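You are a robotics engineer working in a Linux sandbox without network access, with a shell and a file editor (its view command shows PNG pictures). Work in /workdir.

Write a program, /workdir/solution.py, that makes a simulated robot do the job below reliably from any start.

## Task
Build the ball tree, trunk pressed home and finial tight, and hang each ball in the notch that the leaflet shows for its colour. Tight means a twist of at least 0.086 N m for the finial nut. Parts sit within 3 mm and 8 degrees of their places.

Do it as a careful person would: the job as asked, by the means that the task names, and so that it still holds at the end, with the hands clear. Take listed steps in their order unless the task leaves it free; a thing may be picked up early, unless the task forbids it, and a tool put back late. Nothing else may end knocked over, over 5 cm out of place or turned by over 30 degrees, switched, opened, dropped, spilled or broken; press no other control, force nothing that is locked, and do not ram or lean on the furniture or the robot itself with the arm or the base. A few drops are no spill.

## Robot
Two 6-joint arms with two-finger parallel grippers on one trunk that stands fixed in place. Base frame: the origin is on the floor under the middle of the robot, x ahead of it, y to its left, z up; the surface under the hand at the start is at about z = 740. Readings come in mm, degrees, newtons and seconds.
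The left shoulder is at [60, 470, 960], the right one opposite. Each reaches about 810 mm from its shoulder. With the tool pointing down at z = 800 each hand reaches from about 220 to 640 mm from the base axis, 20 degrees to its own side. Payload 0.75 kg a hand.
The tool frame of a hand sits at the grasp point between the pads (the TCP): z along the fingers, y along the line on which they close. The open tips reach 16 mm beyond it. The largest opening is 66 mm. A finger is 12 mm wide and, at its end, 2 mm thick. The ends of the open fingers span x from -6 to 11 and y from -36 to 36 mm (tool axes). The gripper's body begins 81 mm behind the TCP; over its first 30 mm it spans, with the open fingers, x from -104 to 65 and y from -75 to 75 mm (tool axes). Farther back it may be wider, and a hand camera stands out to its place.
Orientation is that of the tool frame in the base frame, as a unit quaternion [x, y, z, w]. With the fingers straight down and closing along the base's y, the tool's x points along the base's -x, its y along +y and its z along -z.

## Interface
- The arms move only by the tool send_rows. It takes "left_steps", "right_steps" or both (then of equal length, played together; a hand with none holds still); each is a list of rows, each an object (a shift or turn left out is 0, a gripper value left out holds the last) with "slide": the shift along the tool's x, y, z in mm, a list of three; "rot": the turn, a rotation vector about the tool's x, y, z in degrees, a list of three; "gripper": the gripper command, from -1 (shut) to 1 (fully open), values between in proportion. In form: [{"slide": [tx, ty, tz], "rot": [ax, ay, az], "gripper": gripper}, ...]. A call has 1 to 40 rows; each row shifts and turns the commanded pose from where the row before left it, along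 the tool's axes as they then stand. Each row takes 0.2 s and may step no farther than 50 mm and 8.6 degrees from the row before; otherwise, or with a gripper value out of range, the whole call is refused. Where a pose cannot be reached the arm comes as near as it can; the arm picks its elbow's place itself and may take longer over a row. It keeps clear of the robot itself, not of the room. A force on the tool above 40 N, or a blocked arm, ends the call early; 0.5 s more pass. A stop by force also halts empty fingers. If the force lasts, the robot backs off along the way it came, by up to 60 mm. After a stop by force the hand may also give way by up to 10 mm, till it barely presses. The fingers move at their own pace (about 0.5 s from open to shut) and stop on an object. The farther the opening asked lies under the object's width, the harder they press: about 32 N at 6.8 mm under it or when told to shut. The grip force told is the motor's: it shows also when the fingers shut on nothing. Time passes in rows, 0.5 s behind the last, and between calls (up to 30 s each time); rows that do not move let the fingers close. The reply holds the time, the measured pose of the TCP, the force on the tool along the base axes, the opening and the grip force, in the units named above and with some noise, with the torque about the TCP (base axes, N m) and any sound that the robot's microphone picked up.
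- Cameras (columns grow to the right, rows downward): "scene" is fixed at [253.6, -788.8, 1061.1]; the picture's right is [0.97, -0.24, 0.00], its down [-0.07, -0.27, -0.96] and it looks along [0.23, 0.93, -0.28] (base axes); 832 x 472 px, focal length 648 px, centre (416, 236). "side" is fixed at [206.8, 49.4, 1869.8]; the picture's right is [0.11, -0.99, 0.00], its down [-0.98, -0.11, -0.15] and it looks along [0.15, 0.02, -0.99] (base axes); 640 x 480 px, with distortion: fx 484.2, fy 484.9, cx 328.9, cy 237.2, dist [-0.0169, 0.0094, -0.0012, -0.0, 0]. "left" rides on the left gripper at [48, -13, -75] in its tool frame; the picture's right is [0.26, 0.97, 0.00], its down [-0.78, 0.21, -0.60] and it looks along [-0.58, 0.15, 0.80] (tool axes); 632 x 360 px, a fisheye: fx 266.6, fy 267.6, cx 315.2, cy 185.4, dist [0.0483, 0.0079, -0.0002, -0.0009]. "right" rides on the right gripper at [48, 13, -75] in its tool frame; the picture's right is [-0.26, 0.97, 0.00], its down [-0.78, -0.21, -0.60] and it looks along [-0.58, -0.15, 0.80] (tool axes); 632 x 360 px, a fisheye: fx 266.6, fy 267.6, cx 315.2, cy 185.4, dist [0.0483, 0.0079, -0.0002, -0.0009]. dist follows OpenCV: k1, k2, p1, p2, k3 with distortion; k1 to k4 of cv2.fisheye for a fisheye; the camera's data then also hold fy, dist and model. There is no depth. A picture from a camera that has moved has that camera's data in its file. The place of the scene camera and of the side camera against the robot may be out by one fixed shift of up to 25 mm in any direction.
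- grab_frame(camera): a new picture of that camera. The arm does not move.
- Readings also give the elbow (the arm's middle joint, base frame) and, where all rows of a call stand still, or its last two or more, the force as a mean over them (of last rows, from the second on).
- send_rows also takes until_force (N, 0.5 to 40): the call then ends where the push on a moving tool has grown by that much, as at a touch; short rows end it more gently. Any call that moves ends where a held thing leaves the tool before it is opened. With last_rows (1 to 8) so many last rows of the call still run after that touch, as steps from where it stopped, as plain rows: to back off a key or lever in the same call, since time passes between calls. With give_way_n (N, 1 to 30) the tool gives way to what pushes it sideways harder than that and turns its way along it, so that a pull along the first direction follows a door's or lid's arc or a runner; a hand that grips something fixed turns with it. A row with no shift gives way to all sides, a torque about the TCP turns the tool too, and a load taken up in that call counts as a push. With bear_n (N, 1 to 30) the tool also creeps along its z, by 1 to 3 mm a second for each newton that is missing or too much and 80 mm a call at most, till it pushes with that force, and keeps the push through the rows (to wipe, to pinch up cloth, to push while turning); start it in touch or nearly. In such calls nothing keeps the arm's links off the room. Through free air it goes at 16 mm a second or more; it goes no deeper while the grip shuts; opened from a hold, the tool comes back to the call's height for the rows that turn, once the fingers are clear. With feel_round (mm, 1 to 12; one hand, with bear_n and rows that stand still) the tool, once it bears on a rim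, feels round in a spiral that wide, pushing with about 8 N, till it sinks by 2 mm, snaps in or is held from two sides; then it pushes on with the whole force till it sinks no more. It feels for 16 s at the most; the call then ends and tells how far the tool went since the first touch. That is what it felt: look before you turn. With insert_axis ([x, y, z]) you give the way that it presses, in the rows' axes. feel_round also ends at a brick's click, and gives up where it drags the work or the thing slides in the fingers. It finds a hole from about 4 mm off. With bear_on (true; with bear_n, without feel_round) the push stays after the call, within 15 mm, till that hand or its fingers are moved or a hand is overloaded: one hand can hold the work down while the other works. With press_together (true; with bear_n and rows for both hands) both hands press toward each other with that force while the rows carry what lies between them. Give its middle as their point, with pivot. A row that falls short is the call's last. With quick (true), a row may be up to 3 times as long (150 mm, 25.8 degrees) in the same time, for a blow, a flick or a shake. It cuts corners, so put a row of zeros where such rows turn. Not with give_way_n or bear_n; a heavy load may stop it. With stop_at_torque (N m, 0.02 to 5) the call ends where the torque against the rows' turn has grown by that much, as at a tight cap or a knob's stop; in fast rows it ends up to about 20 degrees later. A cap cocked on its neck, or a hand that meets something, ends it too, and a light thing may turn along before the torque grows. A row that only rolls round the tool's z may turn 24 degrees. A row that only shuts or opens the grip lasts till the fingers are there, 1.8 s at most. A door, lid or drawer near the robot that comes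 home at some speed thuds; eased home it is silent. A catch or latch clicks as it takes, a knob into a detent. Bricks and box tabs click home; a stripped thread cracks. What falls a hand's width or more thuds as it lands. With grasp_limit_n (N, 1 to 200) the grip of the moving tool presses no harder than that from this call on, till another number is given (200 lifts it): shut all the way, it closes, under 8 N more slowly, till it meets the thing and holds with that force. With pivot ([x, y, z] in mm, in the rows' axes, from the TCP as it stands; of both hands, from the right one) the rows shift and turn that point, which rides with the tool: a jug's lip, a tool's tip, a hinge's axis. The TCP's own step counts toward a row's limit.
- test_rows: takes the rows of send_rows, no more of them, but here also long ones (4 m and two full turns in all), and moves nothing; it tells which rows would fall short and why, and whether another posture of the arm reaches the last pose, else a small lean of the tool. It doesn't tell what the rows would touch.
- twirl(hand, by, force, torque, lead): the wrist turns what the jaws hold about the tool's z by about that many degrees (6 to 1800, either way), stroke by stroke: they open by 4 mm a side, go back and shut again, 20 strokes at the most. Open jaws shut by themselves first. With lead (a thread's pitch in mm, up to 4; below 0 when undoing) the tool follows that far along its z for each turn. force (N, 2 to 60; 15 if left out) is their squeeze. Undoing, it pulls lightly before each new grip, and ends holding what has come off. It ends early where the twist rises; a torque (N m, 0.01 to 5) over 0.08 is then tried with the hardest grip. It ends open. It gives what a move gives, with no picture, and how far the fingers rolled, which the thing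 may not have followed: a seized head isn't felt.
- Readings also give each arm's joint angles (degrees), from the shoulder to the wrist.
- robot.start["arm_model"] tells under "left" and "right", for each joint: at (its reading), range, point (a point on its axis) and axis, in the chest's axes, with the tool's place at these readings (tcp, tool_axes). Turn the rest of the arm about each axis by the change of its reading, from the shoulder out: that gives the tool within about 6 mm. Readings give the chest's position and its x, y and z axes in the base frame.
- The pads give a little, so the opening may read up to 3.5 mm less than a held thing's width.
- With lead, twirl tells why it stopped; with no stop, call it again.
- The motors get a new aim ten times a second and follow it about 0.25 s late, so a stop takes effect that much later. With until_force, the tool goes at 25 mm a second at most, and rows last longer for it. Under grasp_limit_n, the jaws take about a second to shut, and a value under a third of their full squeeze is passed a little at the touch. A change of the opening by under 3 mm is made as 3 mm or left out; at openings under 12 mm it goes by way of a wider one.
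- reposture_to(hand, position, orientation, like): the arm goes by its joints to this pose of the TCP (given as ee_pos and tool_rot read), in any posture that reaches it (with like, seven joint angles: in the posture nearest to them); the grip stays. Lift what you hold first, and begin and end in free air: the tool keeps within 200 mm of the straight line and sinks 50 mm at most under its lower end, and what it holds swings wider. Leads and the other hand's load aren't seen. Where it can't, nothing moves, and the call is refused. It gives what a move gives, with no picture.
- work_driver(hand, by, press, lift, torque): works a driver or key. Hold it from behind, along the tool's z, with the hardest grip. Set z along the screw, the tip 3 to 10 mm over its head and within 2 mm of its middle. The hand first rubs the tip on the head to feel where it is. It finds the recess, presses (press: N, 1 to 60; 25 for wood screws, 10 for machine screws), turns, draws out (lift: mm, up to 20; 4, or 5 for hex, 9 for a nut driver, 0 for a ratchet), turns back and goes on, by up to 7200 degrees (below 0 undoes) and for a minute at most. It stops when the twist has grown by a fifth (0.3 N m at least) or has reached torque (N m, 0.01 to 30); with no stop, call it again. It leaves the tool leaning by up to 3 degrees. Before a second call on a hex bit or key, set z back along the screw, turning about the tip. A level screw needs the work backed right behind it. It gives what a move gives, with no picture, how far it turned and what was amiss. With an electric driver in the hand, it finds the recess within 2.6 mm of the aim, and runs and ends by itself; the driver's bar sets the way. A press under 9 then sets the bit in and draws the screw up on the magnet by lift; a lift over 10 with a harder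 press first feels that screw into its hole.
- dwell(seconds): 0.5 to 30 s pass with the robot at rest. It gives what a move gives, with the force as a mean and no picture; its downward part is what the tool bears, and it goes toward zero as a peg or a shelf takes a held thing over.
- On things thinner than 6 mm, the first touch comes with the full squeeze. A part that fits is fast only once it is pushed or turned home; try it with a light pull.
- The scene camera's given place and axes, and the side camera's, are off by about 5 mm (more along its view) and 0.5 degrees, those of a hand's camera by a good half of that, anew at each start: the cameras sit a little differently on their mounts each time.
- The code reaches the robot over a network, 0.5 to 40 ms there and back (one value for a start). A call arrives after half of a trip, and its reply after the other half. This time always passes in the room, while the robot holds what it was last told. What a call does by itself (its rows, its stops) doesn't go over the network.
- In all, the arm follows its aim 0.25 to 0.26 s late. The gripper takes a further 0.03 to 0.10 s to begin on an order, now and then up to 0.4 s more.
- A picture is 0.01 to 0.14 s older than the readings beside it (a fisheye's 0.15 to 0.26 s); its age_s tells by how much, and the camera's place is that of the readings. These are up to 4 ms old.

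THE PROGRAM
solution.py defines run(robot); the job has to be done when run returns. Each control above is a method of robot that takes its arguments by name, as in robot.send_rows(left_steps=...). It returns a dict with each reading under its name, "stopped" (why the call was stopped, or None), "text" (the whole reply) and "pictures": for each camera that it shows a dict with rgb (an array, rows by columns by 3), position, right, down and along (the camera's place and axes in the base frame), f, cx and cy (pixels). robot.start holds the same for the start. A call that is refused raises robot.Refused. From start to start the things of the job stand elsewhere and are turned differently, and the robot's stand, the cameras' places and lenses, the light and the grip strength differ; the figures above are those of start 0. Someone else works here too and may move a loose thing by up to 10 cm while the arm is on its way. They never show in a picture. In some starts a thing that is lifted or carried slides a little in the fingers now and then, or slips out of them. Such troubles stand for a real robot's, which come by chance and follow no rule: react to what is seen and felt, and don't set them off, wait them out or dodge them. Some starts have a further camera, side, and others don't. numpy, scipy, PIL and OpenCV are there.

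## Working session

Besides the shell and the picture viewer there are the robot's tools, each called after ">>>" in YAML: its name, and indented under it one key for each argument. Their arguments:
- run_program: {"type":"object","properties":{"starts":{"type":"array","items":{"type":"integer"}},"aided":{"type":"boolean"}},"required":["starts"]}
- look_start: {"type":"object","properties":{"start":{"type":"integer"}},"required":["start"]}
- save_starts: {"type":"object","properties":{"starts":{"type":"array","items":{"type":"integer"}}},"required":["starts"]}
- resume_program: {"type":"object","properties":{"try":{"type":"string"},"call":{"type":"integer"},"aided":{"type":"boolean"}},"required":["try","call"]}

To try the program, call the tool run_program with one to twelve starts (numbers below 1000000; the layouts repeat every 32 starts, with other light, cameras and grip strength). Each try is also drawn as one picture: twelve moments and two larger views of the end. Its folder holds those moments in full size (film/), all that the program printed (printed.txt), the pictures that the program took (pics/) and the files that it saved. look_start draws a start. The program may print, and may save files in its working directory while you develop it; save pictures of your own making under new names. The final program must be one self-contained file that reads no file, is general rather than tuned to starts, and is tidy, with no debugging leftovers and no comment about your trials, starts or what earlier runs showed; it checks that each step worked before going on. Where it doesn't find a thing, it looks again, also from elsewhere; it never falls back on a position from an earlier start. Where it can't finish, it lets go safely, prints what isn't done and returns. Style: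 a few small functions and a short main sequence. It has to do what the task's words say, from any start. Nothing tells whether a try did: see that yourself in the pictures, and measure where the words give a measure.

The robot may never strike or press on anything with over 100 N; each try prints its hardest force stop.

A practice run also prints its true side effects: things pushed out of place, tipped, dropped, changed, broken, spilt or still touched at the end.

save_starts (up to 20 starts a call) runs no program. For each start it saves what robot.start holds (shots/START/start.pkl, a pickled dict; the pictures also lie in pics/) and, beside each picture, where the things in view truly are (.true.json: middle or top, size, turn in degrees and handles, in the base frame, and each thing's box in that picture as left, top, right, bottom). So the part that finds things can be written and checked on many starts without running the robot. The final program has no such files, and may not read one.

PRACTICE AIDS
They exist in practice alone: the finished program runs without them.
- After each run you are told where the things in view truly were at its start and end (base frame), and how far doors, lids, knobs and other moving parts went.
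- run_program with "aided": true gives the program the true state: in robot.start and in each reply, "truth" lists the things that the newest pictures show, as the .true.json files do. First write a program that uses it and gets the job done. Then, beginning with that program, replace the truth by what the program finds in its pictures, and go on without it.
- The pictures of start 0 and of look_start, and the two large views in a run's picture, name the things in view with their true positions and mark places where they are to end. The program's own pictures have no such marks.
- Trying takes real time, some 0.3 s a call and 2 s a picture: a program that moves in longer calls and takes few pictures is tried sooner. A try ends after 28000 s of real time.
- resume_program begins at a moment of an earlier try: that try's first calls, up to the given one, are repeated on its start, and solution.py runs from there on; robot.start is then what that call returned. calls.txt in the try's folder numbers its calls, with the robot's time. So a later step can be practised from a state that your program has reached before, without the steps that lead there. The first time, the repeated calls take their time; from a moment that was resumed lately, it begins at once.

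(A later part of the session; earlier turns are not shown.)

```bash
cd /workdir && ls && wc -l src/*.py dev/*.py && cat src/00* src/10_geometry.py src/20_camera.py 2>/dev/null
```

```text
dev
old
pics
runs
shots
solution.py
src
start0
truth0.json
v
   141 src/10_geometry.py
    62 src/20_camera.py
   156 src/30_outlines.py
    62 src/32_fit.py
   141 src/35_things.py
   208 src/40_hand.py
    40 src/45_calibrate.py
   135 src/50_search.py
   109 src/55_scene.py
   281 src/60_plan.py
   114 src/70_look.py
   176 src/80_moves.py
   126 src/90_job.py
    36 dev/dry.py
    44 dev/dry2.py
     3 dev/edit.py
   140 dev/lib.py
    14 dev/mont.py
    24 dev/percep.py
    86 dev/tail.py
  2098 total
"""Builds the ball tree and hangs its balls.

Lengths are in mm and angles in degrees. A pose is a 4 x 4 matrix; most functions also take arrays of poses.
"""
import collections
import copy
import itertools
from functools import cached_property

import cv2
import numpy as np
from scipy.optimize import least_squares
from scipy.spatial import cKDTree
from scipy.spatial.transform import Rotation

X, Y, Z = np.eye(3)
FLAT = X + Y
TABLE = 740.0
inverse = np.linalg.inv


class Trouble(Exception):
    """A step did not work."""


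# ---------------------------------------------------------------- geometry

def norm(v):
    return np.sqrt(np.square(v).sum(-1))


def unit(v):
    return np.asarray(v, float) / (norm(v)[..., None] + 1e-12)


def heading(v):
    return np.degrees(np.arctan2(v[..., 1], v[..., 0]))


def angle(a, b):
    return np.degrees(np.arccos(np.clip((unit(a) * unit(b)).sum(-1), -1, 1)))


def at(pose):
    return pose[..., :3, 3]


def axis(pose, k):
    return pose[..., :3, k]


def shift(v):
    pose = np.tile(np.eye(4), np.shape(v)[:-1] + (1, 1))
    pose[..., :3, 3] = v
    return pose


def turn(vector):
    pose = shift(np.zeros(np.shape(vector)))
    matrices = Rotation.from_rotvec(np.reshape(vector, (-1, 3)), degrees=True).as_matrix()
    pose[..., :3, :3] = matrices.reshape(np.shape(vector) + (3,))
    return pose


def about(line, degrees):
    return turn(np.multiply.outer(degrees, line))


def turn_vector(pose):
    return Rotation.from_matrix(pose[..., :3, :3]).as_rotvec(degrees=True)


def put_at(pose, place):
    return shift(place - at(pose)) @ pose


def frame(z, x):
    """The rotation with this z axis and an x axis near the given one."""
    y = unit(np.cross(z, x))
    pose = shift(0 * y)
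    pose[..., :3, :3] = np.stack(np.broadcast_arrays(np.cross(y, unit(z)), y, unit(z)), -1)
    return pose


def placed(pose, points):
    origin = at(pose) if np.ndim(points) == 1 else at(pose)[..., None, :]
    return points @ pose[..., :3, :3].swapaxes(-1, -2) + origin


def product(*sets):
    """Every chain of one pose from each set."""
    poses = np.eye(4)[None]
    for more in sets:
        poses = (poses[:, None] @ np.reshape(more, (-1, 4, 4))).reshape(-1, 4, 4)
    return poses


def between(a, b, step=25, swing=6):
    """Poses along the straight way from a (left out) to b."""
    spin = turn_vector(inverse(a) @ b)
    n = int(max(norm(at(b) - at(a)) / step, norm(spin) / swing)) + 1
    t = np.arange(1, n + 1) / n
    return shift(np.outer(t, at(b) - at(a))) @ a @ about(spin, t)


def downward(yaw, lean=0, roll=0):
    """Fingers down, leaning toward the heading yaw; without roll the camera is on the lower side."""
    return product(about(Z, yaw), about(Y, 180 - np.array(lean)), about(Z, roll)).squeeze()


def spokes(n):
    return axis(about(Z, np.arange(n) * 360 / n), 0)


# ---------------------------------------------------------------- the arms

SHOULDER = {"left": np.array([60, 470, 960.0]), "right": np.array([60, -470, 960.0])}
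JOINT_LOW = np.array([-120, -90, 27, -160, 4, -170])
JOINT_HIGH = np.array([120, 70, 170, 160, 123, 170])
ELBOW, FOREARM, WRIST = np.array([59.55, 0, 300]), 300.0, 200.0


def elbow_pose(q):
    return about(Z, q[..., 0]) @ about(Y, q[..., 1]) @ shift(ELBOW) @ about(Y, q[..., 2])


def forward(q):
    """The pose of the tool, seen from the shoulder."""
    wrist = elbow_pose(q) @ shift(Z * FOREARM)
    return wrist @ about(Z, q[..., 3]) @ about(Y, q[..., 4]) @ about(Z, q[..., 5]) @ shift(Z * WRIST)


def backward(pose):
    """The joint angles for a pose seen from the shoulder. Beyond its reach the arm is stretched."""
    w, upper = at(pose) - axis(pose, 2) * WRIST, norm(ELBOW)
    bend = np.arccos(np.clip((norm(w) ** 2 - upper ** 2 - FOREARM ** 2) / (2 * upper * FOREARM), -1, 1))
    rise = np.arctan2(norm(w * FLAT), w[..., 2]) - np.arctan2(FOREARM * np.sin(bend), upper + FOREARM * np.cos(bend))
    bend, rise, crank = np.degrees(bend), np.degrees(rise), heading(ELBOW[::-2])
    wrist = about(Y, -rise - bend) @ about(Z, -heading(w)) @ pose
    return np.stack([heading(w), rise - crank, bend + crank, heading(axis(wrist, 2)), angle(axis(wrist, 2), Z),
                     heading(wrist[..., 2, :2] * [-1, 1])], -1)


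# ---------------------------------------------------------------- pictures

CHANNELS = np.array([[1 / 3, 1 / 3, 1 / 3], [1, 0, -1], [-.5, 1, -.5]], np.float32)


def sample(image, uv, outside=0):
    flat = uv.reshape(-1, 2).astype(np.float32)
    padded = np.concatenate([flat, np.zeros((256 - len(flat) % 256, 2), np.float32)]).reshape(-1, 256, 2)
    found = cv2.remap(image, padded, None, cv2.INTER_LINEAR, borderMode=cv2.BORDER_CONSTANT, borderValue=outside)
    return found.reshape(padded.size // 2, -1)[:len(flat)].reshape(uv.shape[:-1] + image.shape[2:])


class View:
    """A picture from a hand's fisheye camera, with the joint readings at which it was taken."""

    def __init__(self, picture, hand):
        self.focal = np.array([picture["f"], picture["fy"]])
        self.centre = np.array([picture["cx"], picture["cy"]])
        self.bend = np.r_[np.array(picture["dist"])[::-1], 1]
        u, _, v = np.linalg.svd(np.array([picture["right"], picture["down"], picture["along"]]).T)
        camera = shift(np.array(picture["position"]) - SHOULDER[hand.side])
        camera[:3, :3] = u @ v
        self.hand, self.q = hand, backward(camera @ inverse(hand.lens))
        self.place()
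        self.rgb = cv2.GaussianBlur(picture["rgb"].astype(np.float32), (0, 0), .6)
        self.channels = self.rgb @ CHANNELS.T
        self.tones = np.log(self.rgb + 5) @ CHANNELS[[1, 2, 0]].T

    @cached_property
    def hidden(self):
        """A mask of what is large, dark and grey: the fingers and the robot's trunk."""
        warm, green, light = np.moveaxis(cv2.GaussianBlur(self.tones, (0, 0), 1) - self.hand.table_tones, 2, 0)
        dark = ((light < -.4) & (abs(warm - .33) < .22) & (abs(green) < .1) | (light < -1.7)).astype(np.uint8)
        _, label, stats, _ = cv2.connectedComponentsWithStats(cv2.morphologyEx(dark, cv2.MORPH_OPEN, np.ones((3, 3))))
        return cv2.dilate(((stats[label, 4] > 1500) & (label > 0)).astype(np.float32), np.ones((5, 5)))

    @cached_property
    def colours(self):
        """A mask for each colour. Tones (log warmth, green and light) count from the table's, to undo any cast."""
        warm, green, light = np.moveaxis(self.tones - self.hand.table_tones, 2, 0)
        masks = {"table": (abs(warm) < .17) & (abs(green) < .045),
                 "wood": (abs(warm - .93) < .24) & (abs(green - .05) < .07) & (light > -.7),
                 "green": (green > .13 + .15 * warm ** 2) & (light < .15),
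                 "brass": np.clip((green - .035) / .1, 0, 1) * (warm > .55),
                 "red": (green < -.08) & (warm > .6),
                 "blue": (warm < -.2) | (warm < .4) & (green < -.055),
                 "yellow": (warm > 1.25) & (green > .24),
                 "cream": (abs(warm - .62) < .15) & (abs(green - .06) < .06) & (light > -.15)}
        return {name: mask.astype(np.float32) for name, mask in masks.items()}

    def place(self):
        self.tool = self.hand.true_pose(self.q)
        self.camera = self.tool @ self.hand.true_lens()
        self.eye = at(self.camera)

    def project(self, points):
        local = (points - self.eye) @ self.camera[:3, :3]
        r = norm(local[..., :2]) + 1e-9
        t = np.minimum(np.arctan2(r, local[..., 2]), 1.6)
        return local[..., :2] * (t * np.polyval(self.bend, t * t) / r)[..., None] * self.focal + self.centre
```

```bash
cd /workdir && cat src/30_outlines.py src/32_fit.py src/35_things.py
```

```text
# ---------------------------------------------------------------- outlines of the parts
# An outline is an array with a row for each point: place, tangent, outward direction and kind of edge.

WOOD, HOLE, BRASS, ANY, BY_FINGER = range(5)
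BASE_HIGH, BOARD_HIGH, BLOCK_HIGH, HUB_HIGH, BEAD_HIGH = 28, 20, 26, 14, 32
TENON, COLLAR, SHANK_TOP, STUD_TOP = 20, 96, 186, 199
BALL, RING, RING_BORE, RING_UP, TAIL = 21, 15, 13.3, 40, 29
BOARD_HOLES = np.array([[x, y, 0] for x in (-102, -34, 34, 102) for y in (-36, 36)])
NUT_PROFILE = [(12, 0), (13.5, 3), (13.5, 13), (12.3, 21), (7.5, 29), (.5, 35)]


def outline(points, tangent, outward, kind):
    shape = points.shape
    return np.c_[points, np.broadcast_to(tangent, shape), np.broadcast_to(outward, shape), np.full(shape[0], kind)]


def moved(rows, pose):
    return np.c_[placed(pose, rows[:, :3]), rows[:, 3:6] @ pose[:3, :3].T, rows[:, 6:9] @ pose[:3, :3].T, rows[:, 9]]


def segment(a, b, outward, kind, step):
    n = max(2, int(norm(b - a) / step))
    return outline(a + np.outer(np.arange(1, n + 1) / (n + 1), b - a), unit(b - a), outward, kind)


def circle(centre, radius, kind, n):
    out = spokes(n)
    return outline(centre + out * radius, np.cross(Z, out), -out if kind == HOLE else out, kind)


def square_hole(z, half):
    return np.concatenate([segment(Z * z + half * (a - b), Z * z + half * (a + b), -a, HOLE, 1.2)
                           for a, b in ((X, Y), (Y, X), (-X, Y), (-Y, X))])


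def box(low, high, eye, step):
    corners = np.array([low, high], float)
    seen = np.array([eye < corners[0], eye > corners[1]])
    rows = [np.zeros((0, 10))]
    for k, u, v in itertools.product(range(3), (0, 1), (0, 1)):
        i, j = (k + 1) % 3, (k + 2) % 3
        if seen[u, i] != seen[v, j]:
            ends, out = corners.copy(), np.zeros(3)
            ends[:, i], ends[:, j], out[i], out[j] = corners[u, i], corners[v, j], 2 * u - 1, 2 * v - 1
            rows.append(segment(*ends, out, WOOD, step))
    return np.concatenate(rows)


def lathe(profile, eye, kind=WOOD, n=48, step=2):
    """The silhouette of a convex turned shape; its profile lists (radius, height) from the bottom up."""
    rz = np.array([(0, profile[0][1]), *profile, (0, profile[-1][1])], float)
    normal = unit(np.diff(rz, axis=0)[:, ::-1] * [1, -1])
    out, rows = spokes(n), []
    seen = normal[:, :1] * (out @ eye - rz[:-1, :1]) + normal[:, 1:] * (eye[2] - rz[:-1, 1:]) > 0
    for i in range(1, len(rz) - 1):
        rim, mean = out[seen[i - 1] != seen[i]], normal[i - 1] + normal[i]
        rows.append(outline(rim * rz[i, 0] + Z * rz[i, 1], np.cross(Z, rim), rim * mean[0] + Z * mean[1], kind))
        c = (rz[i, 0] - normal[i, 1] * (eye[2] - rz[i, 1]) / (normal[i, 0] + 1e-9)) / (norm(eye[:2]) + 1e-9)
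        for sign in (-1, 1) if abs(c) < 1 and i < len(rz) - 2 else ():
            e = axis(about(Z, heading(eye) + sign * np.degrees(np.arccos(c))), 0)
            ends = np.outer(rz[i:i + 2, 0], e) + np.outer(rz[i:i + 2, 1], Z)
            rows.append(segment(*ends, e * normal[i, 0] + Z * normal[i, 1], kind, step))
    return np.concatenate(rows)


def sphere(centre, radius, eye, n=48):
    axes, k = frame(eye - centre, [.3, .9, .1]), min(radius / norm(eye - centre), .99)
    out, sight = placed(axes, spokes(n)), axis(axes, 2)
    return outline(centre + radius * (out * np.sqrt(1 - k * k) + sight * k), np.cross(sight, out), out, ANY)


def behind_sphere(points, centre, radius, eye):
    way = unit(points - eye)
    along = way @ (centre - eye)
    return (norm(eye + way * along[:, None] - centre) < radius) & (along < norm(points - eye))


def base_outline(eye):
    """Origin: the mouth of the socket."""
    return np.concatenate([lathe([(70, -24), (70, -3), (67, 0)], eye, n=96), square_hole(0, 7.2)])


def board_outline(eye):
    """Origin: the middle of the top."""
    return np.concatenate([box([-135, -66, -BOARD_HIGH], [135, 66, 0], eye, 6)]
                          + [circle(hole, 10.8, HOLE, 16) for hole in BOARD_HOLES])


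def block_outline(eye):
    """Origin: the middle of the top."""
    return box([-45, -45, -BLOCK_HIGH], [45, 45, 0], eye, 3)


def trunk_outline(eye):
    """Origin: the shoulder above the tenon."""
    collar, top = circle(Z * COLLAR, 12, ANY, 32), SHANK_TOP - 1.6
    rows = [lathe([(12, 0), (12, COLLAR)], eye, ANY, 32, 6), collar[collar[:, :2] @ eye[:2] > 144],
            lathe([(2.9, SHANK_TOP), (2.9, STUD_TOP)], eye, ANY, n=12)]
    for a, b in zip(spokes(4), np.roll(spokes(4), 1, 0)):
        if max(a @ eye, b @ eye) > 5:
            rows.append(segment(5 * (a + b) + Z * 135, 5 * (a + b) + Z * top, a + b, BY_FINGER, 3))
            rows.append(segment(5 * (a + b) + Z * COLLAR, 5 * (a + b) + Z * 135, a + b, ANY, 5))
        if a @ eye > 5:
            rows += [segment(half * (a - b) + Z * z, half * (a + b) + Z * z, Z, BY_FINGER, 1)
                     for half, z in ((5, top), (3.5, SHANK_TOP))]
    return np.concatenate(rows)


def arm_outline(eye):
    """Origin: the middle of the hub. The bar runs along x."""
    rows = [box([-13, -13, -7], [13, 13, 7], eye, 1.5), square_hole(7 * np.sign(eye[2]), 5.5)]
    for sign, (a, b) in itertools.product((-1, 1), ((20, 62), (78, 114), (130, 140))):
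        piece = box([min(sign * a, sign * b), -3, -7], [max(sign * a, sign * b), 3, 5], eye, 4)
        rows.append(piece[(abs(piece[:, 3]) > .5) | (abs(piece[:, 0]) > 139)])
    return np.concatenate(rows)


def bead_outline(eye):
    """Origin: the middle."""
    ball, top = sphere(0 * Z, 20.3, eye), BEAD_HIGH / 2 * np.sign(eye[2])
    face = [circle(Z * top, 12.5, WOOD, 32), square_hole(top, 5.5)] if abs(eye[2]) > 25 else []
    return np.concatenate([ball[abs(ball[:, 2]) < BEAD_HIGH / 2]] + face)


def nut_outline(eye):
    """Origin: the middle. The tip points along z."""
    return lathe([(r, z - 14) for r, z in NUT_PROFILE], eye)


def ring_outline(eye):
    """Origin: the middle of the ring, whose axis is x. The ball lies along -z."""
    out = np.roll(spokes(32), 1, axis=1)
    out = out[out[:, 2] > -.9]
    tangent, rows = np.cross(X, out), []
    across = unit(np.cross(tangent, out * RING - eye))
    for way in (across, -across):
        radius = np.where((way * out).sum(1) > 0, RING, RING_BORE)
        rows.append(outline(out * radius[:, None] + X * 2.2 * np.sign(way[:, :1]), tangent, way, BRASS))
    rows = np.concatenate(rows)
    return rows[~behind_sphere(rows[:, :3], -Z * RING_UP, BALL + 1, eye)]


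def ball_outline(eye):
    return np.concatenate([ring_outline(eye), sphere(-Z * RING_UP, BALL, eye)])


def fingertips_outline(_):
    """Origin: the TCP of the open hand."""
    rows = []
    for side in (-1, 1):
        a, b, c, d = np.array([[-1.55, 33, 17.4], [8.9, 33, 17.4], [-12.1, 35.7, -14.6], [15, 48.1, -14.6]]) * [1, side, 1]
        rows += [segment(a, c, Y * side + .3 * X, HOLE, 2.4), segment(b, d, -Y * side - X, HOLE, 2.6),
                 segment(a, b, -Z, HOLE, 1.3)]
    return np.concatenate(rows)


# ---------------------------------------------------------------- fitting outlines to pictures

def find_edges(view, rows, reach):
    """Seeks an edge across each outline point: normals, pixels found, their weights, and what is in sight."""
    points, kind = rows[:, :3], rows[:, 9:]
    uv = view.project(points)
    side = np.cross(rows[:, 3:6], points - view.eye)
    side = unit(side * np.sign((side * rows[:, 6:9]).sum(1))[:, None])
    tangent = unit(view.project(points + .2 * rows[:, 3:6]) - uv)
    normal = tangent[:, ::-1] * [1, -1]
    normal *= np.sign(((view.project(points + .2 * side) - uv) * normal).sum(1))[:, None]
    steps = np.arange(-reach - 1.5, reach + 1.6, .5)
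    line = uv[:, None] + normal[:, None] * steps[:, None]
    profile = sum(sample(view.channels, line + tangent[:, None] * k) for k in (-1, 0, 1)) / 3
    light, red, green = np.moveaxis(profile[:, :-4] - profile[:, 4:], 2, 0) / (profile[..., 0].mean(1)[:, None] + 15)
    size = np.sqrt(light ** 2 + red ** 2 + 2 * green ** 2)
    edge = np.select([kind == WOOD, kind == HOLE, kind == BRASS],
                     [np.maximum(red, 0) + .15 * size, light, .7 * red + green], size).clip(0)
    steps, hidden = steps[2:-2], sample(view.hidden, line[:, 2:-2], 2) > np.where(kind == BY_FINGER, 1.1, .1)
    peak = np.pad((edge[:, 1:-1] >= edge[:, :-2]) & (edge[:, 1:-1] > edge[:, 2:]), ((0, 0), (1, 1)))
    merit = (peak & ~hidden) * (np.minimum(edge, .35) + .1 * edge) * (1 - .5 * (steps / (reach + .5)) ** 2)
    i, k = merit.argmax(1).clip(1, len(steps) - 2), np.arange(len(uv))
    a, b, c = edge[k, i - 1], edge[k, i], edge[k, i + 1]
    offset = steps[i] + .5 * np.clip(.5 * (a - c) / (a - 2 * b + c - 1e-9), -.5, .5)
    seen = ~hidden[:, len(steps) // 2]
    return normal, uv + normal * offset[:, None], np.clip((b - .04) / .16, 0, 1) * (merit[k, i] > 0) * seen, seen


class Fit:
    """The pose near a guess at which an outline meets the edges in some views, and a score from 0 to 1.

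    The spread tells how far the guess may be out: mm along, then degrees about the axes of the pivot.
    """

    def __init__(self, views, shape, guess, spread, reaches=(8, 5, 3, 2, 2), pivot=None):
        prior, change = np.diag(1 / np.array(spread, float) ** 2), np.zeros(6)
        self.pose, self.pivot = guess, shift(at(guess)) if pivot is None else pivot
        for reach in reaches:
            slope, error, weight, seen = map(np.concatenate, zip(*[self.measure(v, shape, reach) for v in views]))
            step = np.zeros(6)
            for scale in (reach / 2, reach / 3, reach / 4, reach / 4):
                trust = weight / (1 + ((error - slope @ step) / scale) ** 2) ** 2 / max(.5, scale) ** 2
                step = np.linalg.solve(slope.T @ (slope * trust[:, None]) + prior,
                                       slope.T @ (trust * error) - prior @ change)
            change += step
            self.pose = self.pivot @ shift(change[:3]) @ turn(change[3:]) @ inverse(self.pivot) @ guess
        self.good = weight * (abs(error - slope @ step) < 1 + .3 * (len(views) > 1))
        self.seen = seen.mean()
        self.score = self.good.sum() / max(seen.sum(), .25 * len(seen))

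    def measure(self, view, shape, reach):
        own = shape(placed(inverse(self.pose), view.eye))
        rows = moved(own, self.pose)
        normal, found, weight, seen = find_edges(view, rows, reach)
        self.edges = own[:, :3], normal, found
        uv = view.project(rows[:, :3])
        slope = np.stack([((view.project(rows[:, :3] + .1 * axis(self.pivot, k)) - uv) * normal).sum(1) / .1
                          for k in range(3)], 1)
        slope = np.c_[slope, np.radians(np.cross(placed(inverse(self.pivot), rows[:, :3]), slope))]
        return slope, ((found - uv) * normal).sum(1), weight, seen


# ---------------------------------------------------------------- the things

def brick(low, high, step=6):
    ticks = [np.linspace(a, b, int((b - a) / step) + 2) for a, b in zip(low, high)]
    return np.stack(np.meshgrid(*ticks), -1).reshape(-1, 3)


def turned(profile, step=5):
    """Points on a turned shape whose profile lists (radius, height)."""
    rz = np.concatenate([np.linspace(a, b, int(norm(np.subtract(b, a)) / step) + 2)
                         for a, b in zip(profile, profile[1:])])
    return np.unique(np.concatenate([spokes(int(r * 6.3 / step) + 1) * r + Z * z for r, z in rz]), axis=0)


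def globe(radius):
    return turned(spokes(24)[:13, 1::-1] * radius)


class Kind:
    """What things of one sort have in common.

    The body holds points on the surface. Loose on the table, the middle is at the given level, and the thing is in
    one of its postures, turned by one of its yaws. A fit that reaches the mark is believed.
    """

    def __init__(self, name, shape, body, level, postures=np.eye(4), yaws=(0,), middle=0 * Z, colour="wood", mark=.55):
        self.name, self.shape, self.body, self.level, self.middle = name, shape, body, level, middle
        self.postures, self.yaws, self.colour, self.mark = product(postures), yaws, colour, mark

    def posed(self, place, turns):
        return shift(place) @ turns @ shift(-self.middle)


THIRDS = about(Z, [0, 30, 60])
RING_POINTS = np.roll(spokes(24), 1, axis=1) * (RING + RING_BORE) / 2
BALL_BODY = np.r_[globe(BALL) - Z * RING_UP, RING_POINTS + 2 * X, RING_POINTS - 2 * X, np.outer([22, 66, 69], -Z)]
BALL_POSTURES = np.r_[about(Z, range(0, 180, 10)),
                      product(about(Z, range(0, 360, 8)), about(Y, [10, 20, 82, 90, 98, 104, 110]), about(Z, range(0, 180, 15)))]
TRUNK_BODY = np.r_[brick([-7, -7, -TENON], [7, 7, 0]), turned([(12, 0), (12, COLLAR), (6, COLLAR)]),
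                   brick([-5, -5, COLLAR], [5, 5, SHANK_TOP]), turned([(3, SHANK_TOP), (3, STUD_TOP)])]

BASE = Kind("base", base_outline, turned([(0, 0), (70, 0), (70, -BASE_HIGH)]), BASE_HIGH, THIRDS)
BOARD = Kind("board", board_outline, brick([-135, -66, -BOARD_HIGH], [135, 66, 0], 8), BOARD_HIGH, yaws=range(0, 180, 3))
BLOCK = Kind("block", block_outline, brick([-45, -45, -BLOCK_HIGH], [45, 45, 0], 8), BLOCK_HIGH, yaws=range(0, 90, 4))
TRUNK = Kind("trunk", trunk_outline, TRUNK_BODY, 12, about(Y, 90), range(0, 360, 3), 50 * Z, mark=.45)
ARM = Kind("arm", arm_outline, np.r_[brick([-140, -3, -7], [140, 3, 5], 7), brick([-13, -13, -7], [13, 13, 7])], 7,
           yaws=range(0, 180, 2), mark=.45)
BEAD = Kind("bead", bead_outline, globe(20.3).clip([-21, -21, -16], [21, 21, 16]), 16, THIRDS, colour="green")
NUT = Kind("finial", nut_outline, turned([(0, 0)] + NUT_PROFILE) - 14 * Z, 14,
           np.r_[[np.eye(4)], product(about(Z, range(0, 360, 30)), about(Y, 98))])
BALLS = {colour: Kind(colour + " ball", ball_outline, BALL_BODY, 28, BALL_POSTURES, middle=-Z * RING_UP, colour=colour,
                      mark=.42) for colour in ("red", "blue", "cream", "yellow")}
BALL_KINDS, SUPPORTS = list(BALLS.values()), [BASE, BOARD, BLOCK]


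class Thing:
    """A thing with its pose. It moves with its holder, which is another thing or a hand."""

    def __init__(self, kind, pose):
        self.kind, self.holder, self.local, self.parts = kind, None, pose, []
        self.seat, self.rest = None, pose

    @property
    def pose(self):
        return self.local if self.holder is None else self.holder.pose @ self.local

    @pose.setter
    def pose(self, pose):
        self.local = pose if self.holder is None else inverse(self.holder.pose) @ pose

    def give_to(self, holder):
        pose = self.pose
        if self.holder:
            self.holder.parts.remove(self)
        if holder:
            holder.parts.append(self)
        self.holder, self.pose = holder, pose

    @property
    def family(self):
        return [self] + [member for part in self.parts for member in part.family]

    @property
    def root(self):
        return self.holder.root if isinstance(self.holder, Thing) else self

    @property
    def mark(self):
        return self.kind.mark - .15 * bool(self.root.parts)

    def outline(self, eye):
        """The outline of the thing with its parts, but without the balls, which swing."""
        parts = [moved(part.outline(placed(inverse(part.local), eye)), part.local)
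                 for part in self.parts if part.kind not in BALL_KINDS]
        return np.concatenate([self.own_outline(eye)] + parts)

    def own_outline(self, eye):
        """The outline without any hole that the trunk fills."""
        rows = self.kind.shape(eye)
        return rows[rows[:, 9] != HOLE] if self.root.parts else rows

    def level(self):
        """Sets a support flat on the table."""
        self.pose = shift(at(self.pose) * FLAT + Z * (TABLE + self.kind.level)) @ about(Z, heading(axis(self.pose, 0)))

    @property
    def points(self):
        return placed(self.pose, self.kind.body)

    @property
    def bulk(self):
        """A few hundred points on the thing and on all that it holds, in its own frame."""
        points = placed(inverse(self.pose), np.concatenate([member.points for member in self.family]))
        return points[::len(points) // 300 + 1]

    @property
    def middle(self):
        return placed(self.pose, self.kind.middle)

    @property
    def tilt(self):
        return angle(axis(self.pose, 2), Z)


class Room:
    """Tells how far points are from the floor, the robot's trunk and two sets of obstacles."""

    PLATFORM = np.array([185, 900])
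    DOUBT = 5

    def __init__(self, rough=(), exact=(), floor=TABLE):
        self.floor = floor
        self.sets = [(cKDTree(np.concatenate(points)), doubt)
                     for points, doubt in ((rough, self.DOUBT), (exact, 0)) if len(points)]

    def distance(self, points, limit=70):
        found = [points[..., 2] - self.floor, norm((points[..., ::2] - self.PLATFORM).clip(0)) - self.DOUBT]
        found += [tree.query(points, distance_upper_bound=limit)[0] - doubt for tree, doubt in self.sets]
        return np.min(found, 0)
```

```bash
cd /workdir && cat src/40_hand.py src/45_calibrate.py src/50_search.py src/55_scene.py
```

```text
# ---------------------------------------------------------------- moving a hand

LENS_AXES = np.array([[-.2551, .9669, -.0004], [-.7754, -.2048, -.5973], [-.5776, -.1521, .802]]).T
FRICTION = np.array([.3, .62, .42, .1, .1, .25])
OPEN = 66.0
# Spheres (x, y, z, radius) that stand for a finger, counted from its inner face, and for the gripper's body.
FINGER = np.array([(x, r + z * (z < 0) / -9, z, r) for z, r, xs in (
    (15, 1.5, (0, 7.5)), (9, 2.5, (-1, 7.5)), (1, 4, (-2, 3, 8)), (-9, 6.5, (-3, 8)), (-21, 9, (-6, 9)),
    (-34, 11, (-10, 2, 15)), (-47, 11, (-14, 2, 20)), (-60, 12, (-8, 12))) for x in xs])
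BODY = np.array([(x, y, -83, 17) for x in (-11, 11) for y in range(-63, 64, 18)]
                + [(32, 11, -78, 15), (50, 11, -76, 21), (-12, -8, -112, 32), (-12, 8, -112, 32), (-55, 0, -118, 27)]
                + [(x, y, -112, 25) for x in (-85, -108) for y in (-11, 11)] + [(0, 0, -155, 44), (0, 0, -200, 44)])
FOREARM_SPHERES = np.array([(0, 0, z, 45) for z in range(0, 300, 45)])


class Hand:
    """An arm with its gripper and camera. Poses are true ones: the errors of the readings are taken out."""

    def __init__(self, robot, side):
        self.robot, self.side = robot, side
        self.mirror = np.array([1, -1 if side == "left" else 1, 1])
        self.lens = shift(self.mirror * [48.65, 12.47, -74.24]) @ frame(
            self.mirror * LENS_AXES[:, 2], self.mirror * LENS_AXES[:, 0] * self.mirror[1])
        self.errors = np.zeros(15)
        self.sag = np.zeros(6)
        self.parts, self.grips, self.parked, self.table_tones = [], None, False, None
        self.read(robot.start)
        self.command = self.reading

    @property
    def shoulder(self):
        return SHOULDER[self.side] + self.errors[6:9]

    @property
    def pose(self):
        return self.true_pose(self.q)

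    @property
    def load(self):
        return self.parts[0] if self.parts else None

    def true_pose(self, q):
        return shift(self.shoulder) @ forward(q + self.errors[:6])

    def true_lens(self):
        return put_at(turn(self.errors[12:]) @ self.lens, at(self.lens) + self.errors[9:12])

    def joints(self, poses):
        return backward(shift(-self.shoulder) @ poses) - self.errors[:6]

    def slack(self, poses):
        """By how many degrees the joints stay within their limits."""
        q = self.joints(poses)
        return np.minimum(q - JOINT_LOW, JOINT_HIGH - q).min(-1)

    def bearing(self, point):
        return heading(point - self.shoulder)

    def range(self, point):
        return norm((point - self.shoulder) * FLAT)

    def clearance(self, poses, opening, room, spare=0, limit=25):
        """The least gap between the room and the arm. All but the fingers count as thicker by spare."""
        finger = FINGER + [0, opening / 2, 0, 0]
        elbow = shift(self.shoulder) @ elbow_pose(self.joints(poses) + self.errors[:6])
        parts = ((poses, np.r_[finger, finger * [1, -1, 1, 1]], 0), (poses, BODY * np.r_[self.mirror, 1], spare),
                 (elbow, FOREARM_SPHERES, spare))
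        return np.min([(room.distance(placed(pose, spheres[:, :3]), spheres[:, 3].max() + more + limit + room.DOUBT)
                        - spheres[:, 3] - more).min(-1) for pose, spheres, more in parts], 0).clip(None, limit)

    def gaps(self, poses, opening, room):
        """The least gap between the room and the arm with its load."""
        gaps = self.clearance(poses, opening, room)
        if self.load:
            gaps = np.minimum(gaps, room.distance(placed(poses @ self.load.local, self.load.bulk), 30).min(-1))
        return gaps

    def read(self, reply):
        self.reading = shift(reply[self.side + "_ee_pos"] - SHOULDER[self.side])
        self.reading[:3, :3] = Rotation.from_quat(reply[self.side + "_tool_rot"]).as_matrix()
        self.q = backward(self.reading)
        self.width = reply[self.side + "_grip_width"]
        self.force = np.array(reply[self.side + "_contact_force"])
        self.twist = reply[self.side + "_torque"] @ axis(self.reading, 2)
        self.reply = reply

    def follows(self, q, command):
        """Where friction lets joints at q come to rest under a commanded pose."""
        aim = backward(command) + self.sag
        return np.clip(q, aim - FRICTION, aim + FRICTION)

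    def send(self, commands, opening=None, free=True, **options):
        """Sends commanded poses as rows. Moves in free air refine what is known of the sag."""
        poses, expected = [self.command], self.q
        for command in commands:
            poses += list(between(poses[-1], command, 48, 8.3))
            expected = self.follows(expected, command)
        steps = inverse(poses[:-1]) @ poses[1:]
        rows = [{"slide": at(step).tolist(), "rot": turn_vector(step).tolist()} for step in steps]
        if opening is not None:
            rows[0]["gripper"] = float(np.clip(2 * opening / OPEN - 1, -1, 1))
        for i in range(0, len(rows), 40):
            self.read(self.robot.send_rows(**{self.side + "_steps": rows[i:i + 40]}, **options))
            if self.reply["stopped"]:
                self.command = self.reading
                if "until_force" in options:
                    return
                raise Trouble("the %s hand stopped: %s" % (self.side, self.reply["stopped"]))
        self.command = poses[-1]
        if free:
            self.sag += .6 * np.clip(self.q - expected, -1.5, 1.5)

    def track(self, path, **options):
        """Follows joint readings, each commanded ahead by the friction that will hold it back."""
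        q, way, commands = self.q, np.zeros(6), []
        for i, goal in enumerate(path):
            ahead = path[min(i + 2, len(path) - 1)] - q
            way = np.where(abs(ahead) > .12, np.sign(ahead), way)
            commands.append(forward(goal - self.sag + way * FRICTION))
            q = goal
        self.send(commands + commands[-1:], **options)

    def line(self, *poses, step=20, **options):
        """Moves straight through the poses."""
        path = np.concatenate([between(a, b, step) for a, b in zip((self.pose,) + poses, poses)])
        if self.slack(path).min() < -3:
            raise Trouble("the %s hand cannot reach there" % self.side)
        self.track(self.joints(path), **options)

    def trim(self, goal, point=0 * Z, within=.7):
        """Brings a point of the tool to the goal by shifts alone, which are finer than turns."""
        for _ in range(4):
            if norm(placed(self.pose, point) - goal) < within:
                return
            command = self.command
            for _ in range(30):
                miss = goal - placed(self.true_pose(self.follows(self.q, command)), point)
                command = shift(.6 * miss) @ command
            self.send([*between(self.command, command, 3), command])

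    def raised(self, q, height):
        """Joint readings like these that have the TCP at least about this high."""
        pose = self.true_pose(q)
        wrist = placed(pose, -Z * WRIST) - self.shoulder + Z * max(height - at(pose)[2], 0)
        reach = min(norm(wrist * FLAT), np.sqrt(max(590 ** 2 - wrist[2] ** 2, 1)))
        arm = self.joints(shift(self.shoulder + unit(wrist * FLAT) * reach + Z * (wrist[2] + WRIST)))[:3]
        pitch = q[4] + (q[1:3] - arm[1:]).sum() * np.cos(np.radians(q[3]))
        return np.clip(np.r_[arm, q[3], pitch, q[5]], JOINT_LOW, JOINT_HIGH)

    def travel(self, goal, room, opening=None):
        """Goes to a pose by the lowest way that is free."""
        end, best = self.joints(goal), (-np.inf, None)
        self.parked = False
        for height in (0, 860, 900, 950, 1000, 1050, 1100, 1160, 1230):
            stops = [self.q, self.raised(self.q, height), self.raised(end, height), end]
            path = np.concatenate([np.linspace(a, b, int(max(abs(b - a) / [4, 3, 4, 7, 7, 7])) + 2)
                                   for a, b in zip(stops, stops[1:]) if abs(b - a).max() > .5] + [[end]])
            fine = np.insert(path, range(1, len(path)), (path[1:] + path[:-1]) / 2, 0)
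            poses = self.true_pose(fine)
            gaps = self.gaps(poses, max(opening or 0, self.width), room)
            wanted = np.minimum(*[gaps[i] - 2 + .1 * norm(at(poses) - at(poses[i])) for i in (0, -1)]).clip(None, 22)
            best = max(best, ((gaps - wanted).min(), path), key=lambda option: option[0])
            if best[0] >= 0:
                break
        if best[0] < -12:
            raise Trouble("the %s hand finds no free way" % self.side)
        self.track(best[1], opening=opening)

    def grip(self, opening, force=200):
        self.send([self.command] * 3, opening, free=False, grasp_limit_n=force)

    def release(self, opening):
        self.grip(opening)
        if self.load:
            self.load.give_to(None)

    def look(self):
        self.read(self.robot.dwell(seconds=.5))
        return View(self.robot.grab_frame(camera=self.side)["pictures"][self.side], self)

    def facing(self, target, turns, distance):
        """The poses with these orientations from which the camera sees the target between the fingers."""
        sight = unit([-.36, -self.mirror[1] * .12, .92])
        return shift(target) @ turns @ shift(-at(self.lens) - np.multiply.outer(distance, sight))

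    def park(self, room):
        bearing = 15 if self.side == "left" else -10
        place = self.shoulder * FLAT + placed(about(Z, bearing), [260, 0, 1090])
        self.travel(put_at(downward(bearing), place), room)
        self.parked = True

    def viewpoint(self, target, room, others=()):
        """A free pose near by that shows the target from the side, and not as the other views do."""
        turns = downward(self.bearing(target) + np.arange(0, 360, 20), (0, 15, 30, 45), (0, 60, -60))
        poses = np.concatenate([self.facing(target, turns, distance) for distance in (175, 215, 270)])
        poses = poses[self.slack(poses) > 3]
        sights = placed(poses, at(self.lens)) - target
        cost = (abs(self.joints(poses) - self.q) @ [.3, .3, .3, .1, .1, .1] + .4 * norm(sights)
                + abs(angle(sights, Z) - 38))
        for view in others:
            cost += 2 * np.maximum(45 - angle(sights, view.eye - target), 0)
        for i in np.argsort(cost)[:200]:
            line = target + np.outer(np.arange(60, 160, 10), unit(sights[i]))
            if self.clearance(poses[i], OPEN, room) > 22 and room.distance(line).min() > 2:
                return poses[i]
        raise Trouble("the %s hand gets no view of it" % self.side)


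# ---------------------------------------------------------------- the errors of the readings

ERROR_SPREAD = np.r_[1, 1, 1, 3, 3, 3, [3] * 3, [3] * 3, [.3] * 3]


def fingertip_sighting(view):
    view = copy.copy(view)
    view.hidden = 0 * view.hidden
    return view, None, Fit([view], fingertips_outline, view.tool, [3, 3, 3, .3, .3, .3], (16, 12, 8, 5, 3, 2, 2))


def calibrate(sightings):
    """Adjusts the hands' errors and the things' places until all sightings (view, thing, fit) agree.

    Returns the typical miss in pixels.
    """
    views = list(dict.fromkeys(view for view, _, _ in sightings))
    hands = list(dict.fromkeys(view.hand for view in views))
    guesses = {thing: thing.pose for _, thing, _ in sightings if thing}
    sightings = sightings + [fingertip_sighting(next(v for v in views if v.hand is hand)) for hand in hands]
    edges = [[part[fit.good > .5][::2] for part in fit.edges] for _, _, fit in sightings]

    def misses(values):
        errors, moves = np.split(values, [15 * len(hands)])
        for hand, part in zip(hands, errors.reshape(-1, 15)):
            hand.errors = part * ERROR_SPREAD
        for thing, (x, y, z, yaw) in zip(guesses, moves.reshape(-1, 4)):
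            level = thing.kind.level + z * (8 if thing.kind in BALL_KINDS else .2)
            middle = placed(guesses[thing], thing.kind.middle) * FLAT + [30 * x, 30 * y, TABLE + level]
            thing.pose = thing.kind.posed(middle, about(Z, 10 * yaw) @ put_at(guesses[thing], 0 * Z))
        for view in views + [view for view, thing, _ in sightings if not thing]:
            view.place()
        return [((view.project(placed(thing.pose if thing else view.tool, points)) - found) * normal).sum(1)
                / np.sqrt(len(points) + 1) for (view, thing, _), (points, normal, found) in zip(sightings, edges)]

    start = np.concatenate([hand.errors / ERROR_SPREAD for hand in hands] + [np.zeros(4 * len(guesses))])
    solved = least_squares(lambda v: np.r_[5 * np.concatenate(misses(v)), v], start, loss="soft_l1", max_nfev=12).x
    return np.median([norm(miss) for miss in misses(solved)])


# ---------------------------------------------------------------- finding things

CELL = 2.5
GRID = np.stack(np.meshgrid(np.arange(180, 920, CELL), np.arange(-620, 920, CELL), [TABLE], indexing="ij"), -1)[:, :, 0]


def learn_table_tones(hand, views):
    points = brick([300, -150, TABLE], [620, 550, TABLE], 10)
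    tones = np.concatenate([sample(view.tones, view.project(points)) for view in views])
    hand.table_tones = np.median(tones[tones[:, 2] > np.percentile(tones[:, 2], 90) - .6], 0)


def draw_hull(image, points):
    hull = cv2.convexHull(points.round().astype(np.int32))
    return cv2.polylines(cv2.fillConvexPoly(image, hull, 1), [hull], True, 1, 3)


def coverage(views, colour, points, known=()):
    """How much of a colour the views show at these points. What the known things hide counts as not seen."""
    total, weight = 0, 1e-3
    for view in views:
        hidden, uv, sight = view.hidden.copy(), view.project(points), view.eye - points
        for thing in known:
            draw_hull(hidden, view.project(thing.points))
        seen = (sample(hidden, uv, 1) == 0) * (sight[..., 2] * 300 / norm(sight) ** 2) ** 4
        total, weight = total + seen * sample(view.colours[colour], uv), weight + seen
    return (total / weight).astype(np.float32)


def stencil(kind, yaw):
    """A filter that is positive on a thing's footprint and negative on a rim around it."""
    points = placed(kind.posed(0 * Z, about(Z, yaw) @ kind.postures[0]), kind.body)[:, :2]
    cells = ((points - 1.5 * unit(points)) / CELL).round().astype(int)
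    half = abs(cells).max() + 8
    inside = np.zeros((2 * half + 1,) * 2, np.float32)
    inside[tuple((cells + half).T)] = 1
    inside = cv2.morphologyEx(inside, cv2.MORPH_CLOSE, np.ones((5, 5)))
    rim = cv2.dilate(inside, np.ones((11, 11))) - cv2.dilate(inside, np.ones((3, 3)))
    return inside / inside.sum() - rim / rim.sum()


def around(place, radius):
    return norm((GRID - place) * FLAT) < radius


def search(kind, views, allowed, known=()):
    """The place and yaw at which the views show a footprint best, within the allowed cells, and how well."""
    rows, columns = np.nonzero(allowed)
    margin = int(norm(kind.body - kind.middle).max() / CELL) + 6
    window = tuple(slice(max(k.min() - margin, 0), k.max() + margin) for k in (rows, columns))
    points = GRID[window] + Z * kind.level
    known = [thing for thing in known if thing.kind.colour == kind.colour or thing.kind not in SUPPORTS]
    cover = coverage(views, kind.colour, points, known)
    scores = np.array([cv2.filter2D(cover, -1, stencil(kind, yaw), borderType=cv2.BORDER_CONSTANT) * allowed[window]
                       for yaw in kind.yaws])
    k, i, j = np.unravel_index(scores.argmax(), scores.shape)
    return points[i, j], kind.yaws[k], scores.max()


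def shows(view, thing):
    """The share of a thing that is in a view, if that is from near enough."""
    sight = view.eye - thing.middle
    return (sample(view.hidden, view.project(thing.points), 1) == 0).mean() * (norm(sight) < 520) * (angle(sight, Z) < 55)


def best_views(views, point, count=3):
    """The views that show a point from nearest and most freely."""
    def merit(view):
        sight = view.eye - point
        return (sample(view.hidden, view.project(point + 25 * spokes(12)), 1) == 0).mean() * sight[2] / norm(sight) ** 2
    return sorted(views, key=merit)[-count:]


def sphere_centre(views, place):
    """The place near by at which a sphere has most table or wood just outside its rim and least inside."""
    places = place + brick([-13] * 3, [13] * 3, 2)
    merit = -.002 * norm(places - place)
    for view in views:
        out = placed(frame(view.eye - place, [.3, .9, .1]), spokes(32))
        ground = cv2.GaussianBlur(view.colours["table"] + view.colours["wood"], (0, 0), 1.2)
        for side in (-1, 1):
            merit += side * sample(ground, view.project(places[:, None] + out * (BALL + 2 * side))).mean(1)
    return at(Fit(views, lambda eye: sphere(0 * Z, BALL, eye), shift(places[merit.argmax()]), [3] * 6, (5, 3, 2)).pose)


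def brass_on_ring(views, poses):
    """From 0 to 1: how well the rings of balls at these poses cover the brass in the views."""
    rings, merit = placed(poses, RING_POINTS), 0
    for view in views:
        uv, sight = view.project(rings), placed(poses, -Z * RING_UP)[..., None, :] - view.eye
        unseen = (angle(rings - view.eye, sight) < np.degrees(BALL / norm(sight))) | (sample(view.hidden, uv, 1) > 0)
        brass, table = (cv2.GaussianBlur(view.colours[name], (0, 0), .8) for name in ("brass", "table"))
        glint = sample(table, view.project(placed(poses, .7 * RING_POINTS))) - sample(table, uv)
        merit += np.where(unseen, .3, np.maximum(sample(brass, uv), .7 * glint)).mean(-1)
    return merit / len(views) - (rings[..., 2].min(-1) < TABLE - 5)


def locate_ball(views, starts):
    merit, fits = brass_on_ring(views, starts), []
    for _ in range(6):
        start = starts[merit.argmax()]
        merit[(norm(at(starts) - at(start)) < 9) & (abs(axis(starts, 0) @ axis(start, 0)) > .97)] = -1
        fits.append(Fit(views, ball_outline, start, [3, 3, 3, 6, 6, 6], (4, 3, 2, 2)))
        edges = Fit(views, ring_outline, fits[-1].pose, [.1] * 6, (2,)).good.sum() / 58 / len(views)
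        fits[-1].score = (edges + brass_on_ring(views, fits[-1].pose)) / 2
    return max(fits, key=lambda fit: fit.score)


def locate(kind, views, place, yaw=0):
    """The best fit of a loose thing whose middle is near the place, in whichever posture."""
    spread, reaches = [7, 7, 2, .5, .5, 20 if len(kind.postures) > 1 else 4], (12, 8, 6, 4, 2, 2)
    if kind.colour != "wood":
        place, spread, reaches = sphere_centre(views, place), [1.5, 1.5, 1.5, 1, 1, 20], (5, 4, 3, 2, 2)
    starts = kind.posed(place, about(Z, yaw) @ kind.postures)
    if kind in BALL_KINDS:
        return locate_ball(views, starts)
    return max((Fit(views, kind.shape, start, spread, reaches) for start in starts), key=lambda fit: fit.score)


def table_top(views, known):
    """The cells of the table that are not under a large stranger such as the leaflet, and points on the walls."""
    bare = (coverage(views, "table", GRID) > .4).astype(np.uint8)
    _, _, stats, _ = cv2.connectedComponentsWithStats(cv2.erode(bare, np.ones((5, 5))))
    left, near, wide, deep, _ = stats[1 + stats[1:, 4].argmax()]
    for thing in known:
        draw_hull(bare, (thing.points - GRID[0, 0])[:, 1::-1] / CELL)
    top = np.zeros_like(bare)
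    top[near:near + deep, left:left + wide] = cv2.morphologyEx(bare, cv2.MORPH_CLOSE, np.ones((35, 35)))[
        near:near + deep, left:left + wide]
    border = cv2.morphologyEx(top, cv2.MORPH_GRADIENT, np.ones((4, 4)))
    border[:near + 4], border[:, :left + 4] = 0, 0
    feet = GRID[::3, ::3][border[::3, ::3] > 0]
    return cv2.erode(top, np.ones((3, 25))) > 0, np.concatenate([feet + (Z + .4 * X) * height for height in range(0, 420, 10)])


# ---------------------------------------------------------------- what is known of the table

# Views from above all things: x and y of the point looked at; turn from the bearing, lean and roll of the tool.
SURVEY = {"left": [(300, 620, -20, -10, 0), (560, 620, -10, 10, 0), (640, 400, 0, 20, 0), (430, 430, 60, 0, 30),
                   (280, 330, 0, -15, 0), (460, 250, -70, 25, 0), (460, 200, 0, 20, -70), (640, 150, 0, 25, 0),
                   (460, 150, -60, 0, -30), (440, 100, 50, 25, 0), (440, 100, 0, 20, 70), (300, 80, 0, -5, 0),
                   (420, -60, 0, 15, 0)],
          "right": [(280, -300, 0, -15, 0), (560, -300, 0, 10, 0), (420, -200, 60, 0, 30), (400, -150, 70, 25, 0),
                    (400, -100, 0, 20, 70), (600, -80, 0, 25, 0), (400, -80, -60, 0, -30), (400, -50, -50, 25, 0),
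                    (400, -50, 0, 20, -70), (280, -60, 0, -5, 0), (440, 100, 0, 20, 0)]}
UNSEEN = [brick([200, -700, 955], [800, 900, 955], 15), brick([200, 750, 955], [800, 750, 1400], 15)]
PARTS = [ARM, ARM, BEAD, BEAD] + 2 * BALL_KINDS + [NUT]


def survey_views(hand, room, look):
    """Takes views of all the table that a hand can see, and parks it."""
    views = []
    for x, y, swing, lean, roll in SURVEY[hand.side]:
        target = np.array([x, y, TABLE])
        poses = hand.facing(target, downward(hand.bearing(target) + swing, lean, roll), np.arange(300, 500, 15.0))
        poses = poses[(hand.slack(poses) > 6) & (hand.gaps(poses, OPEN, room) > 20)]
        if len(poses):
            hand.travel(poses[0], room)
            views.append(look(hand))
    hand.park(room)
    return views


class Scene:
    """The hands and the things. The first views from above also calibrate the hands."""

    def __init__(self, hands):
        self.hands, self.things, self.stale = hands, [], False
        self.top = (GRID[..., 0] < 740) & (abs(GRID[..., 1] - 180) < 560)
        views = self.first_views()
        self.base, self.board = self.add(BASE, views), self.add(BOARD, views)
        calibrate([sighting for view in views for thing in self.things for sighting in self.glimpse(view, thing)])
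        for view in views:
            view.place()
        self.block = self.add(BLOCK, views)
        self.trunk = Thing(TRUNK, self.block.pose)
        self.trunk.give_to(self.block)
        self.things.append(self.trunk)
        self.top, self.walls = table_top(views, self.things)
        for kind in PARTS:
            self.add(kind, views)
        fits = [(view, thing, Fit([view], thing.kind.shape, thing.pose, [3, 3, 1, .5, .5, 2], (6, 4, 2, 2)))
                for view in views for thing in self.things if thing is not self.trunk and shows(view, thing) > .7]
        self.miss = calibrate([sighting for sighting in fits if sighting[2].score > .72])

    def first_views(self):
        views, room = [], Room(UNSEEN)
        for hand in self.hands:
            hand.line(shift(Z * 25) @ hand.pose)
            hand.park(room)
        for hand in self.hands:
            own = survey_views(hand, room, Hand.look)
            learn_table_tones(hand, own)
            views += own
        return views

    def add(self, kind, views):
        place, yaw, likeness = search(kind, views, self.top, self.things)
        if likeness < .25:
            raise Trouble("no %s is to be seen" % kind.name)
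        self.things.append(Thing(kind, locate(kind, best_views(views, place), place, yaw).pose))
        return self.things[-1]

    @staticmethod
    def glimpse(view, thing):
        """A sighting of a thing in a view whose place is only roughly known, or none."""
        if shows(view, thing) < .6:
            return []
        place, yaw, _ = search(thing.kind, [view], around(thing.middle, 70))
        fit = locate(thing.kind, [view], place, yaw)
        fit = Fit([view], thing.kind.shape, fit.pose, [9, 9, 9, 3, 3, 3])
        period = 90 if thing.kind is BASE else 180
        laps = np.round(heading(axis(inverse(thing.pose) @ fit.pose, 0)) / period)
        fit = Fit([view], thing.kind.shape, fit.pose @ about(Z, -laps * period), [3, 3, 3, 1, 1, 1], (3, 2))
        return [(view, thing, fit)] if fit.score > .7 and fit.seen > .6 else []

    @property
    def bare(self):
        """Whether the tree has no arms yet."""
        return len(self.base.parts) < 2

    def loose(self, *kinds):
        """The things of these kinds that are on the table, from the one nearest to the tree."""
        return sorted((thing for thing in self.things if thing.kind in kinds and not thing.holder),
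                      key=lambda thing: norm(thing.middle - self.base.middle))

    def room(self, without=(), floor=TABLE, aim=None):
        """The obstacles. Those that are large, on the tree or aimed at are known exactly."""
        things = [thing for thing in self.things if thing not in without and not thing.root.holder]
        exact = [thing for thing in things
                 if thing is aim or thing.kind in SUPPORTS or thing.holder and thing.kind not in BALL_KINDS]
        return Room([self.walls] + [thing.points for thing in things if thing not in exact],
                    [thing.points for thing in exact], floor)

    def make_way_for(self, hand):
        for other in self.hands:
            if other is not hand and not other.parked:
                other.park(self.room())

    def go(self, hand, pose, opening=None, aim=None):
        self.make_way_for(hand)
        hand.travel(pose, self.room(aim=aim), opening)
```

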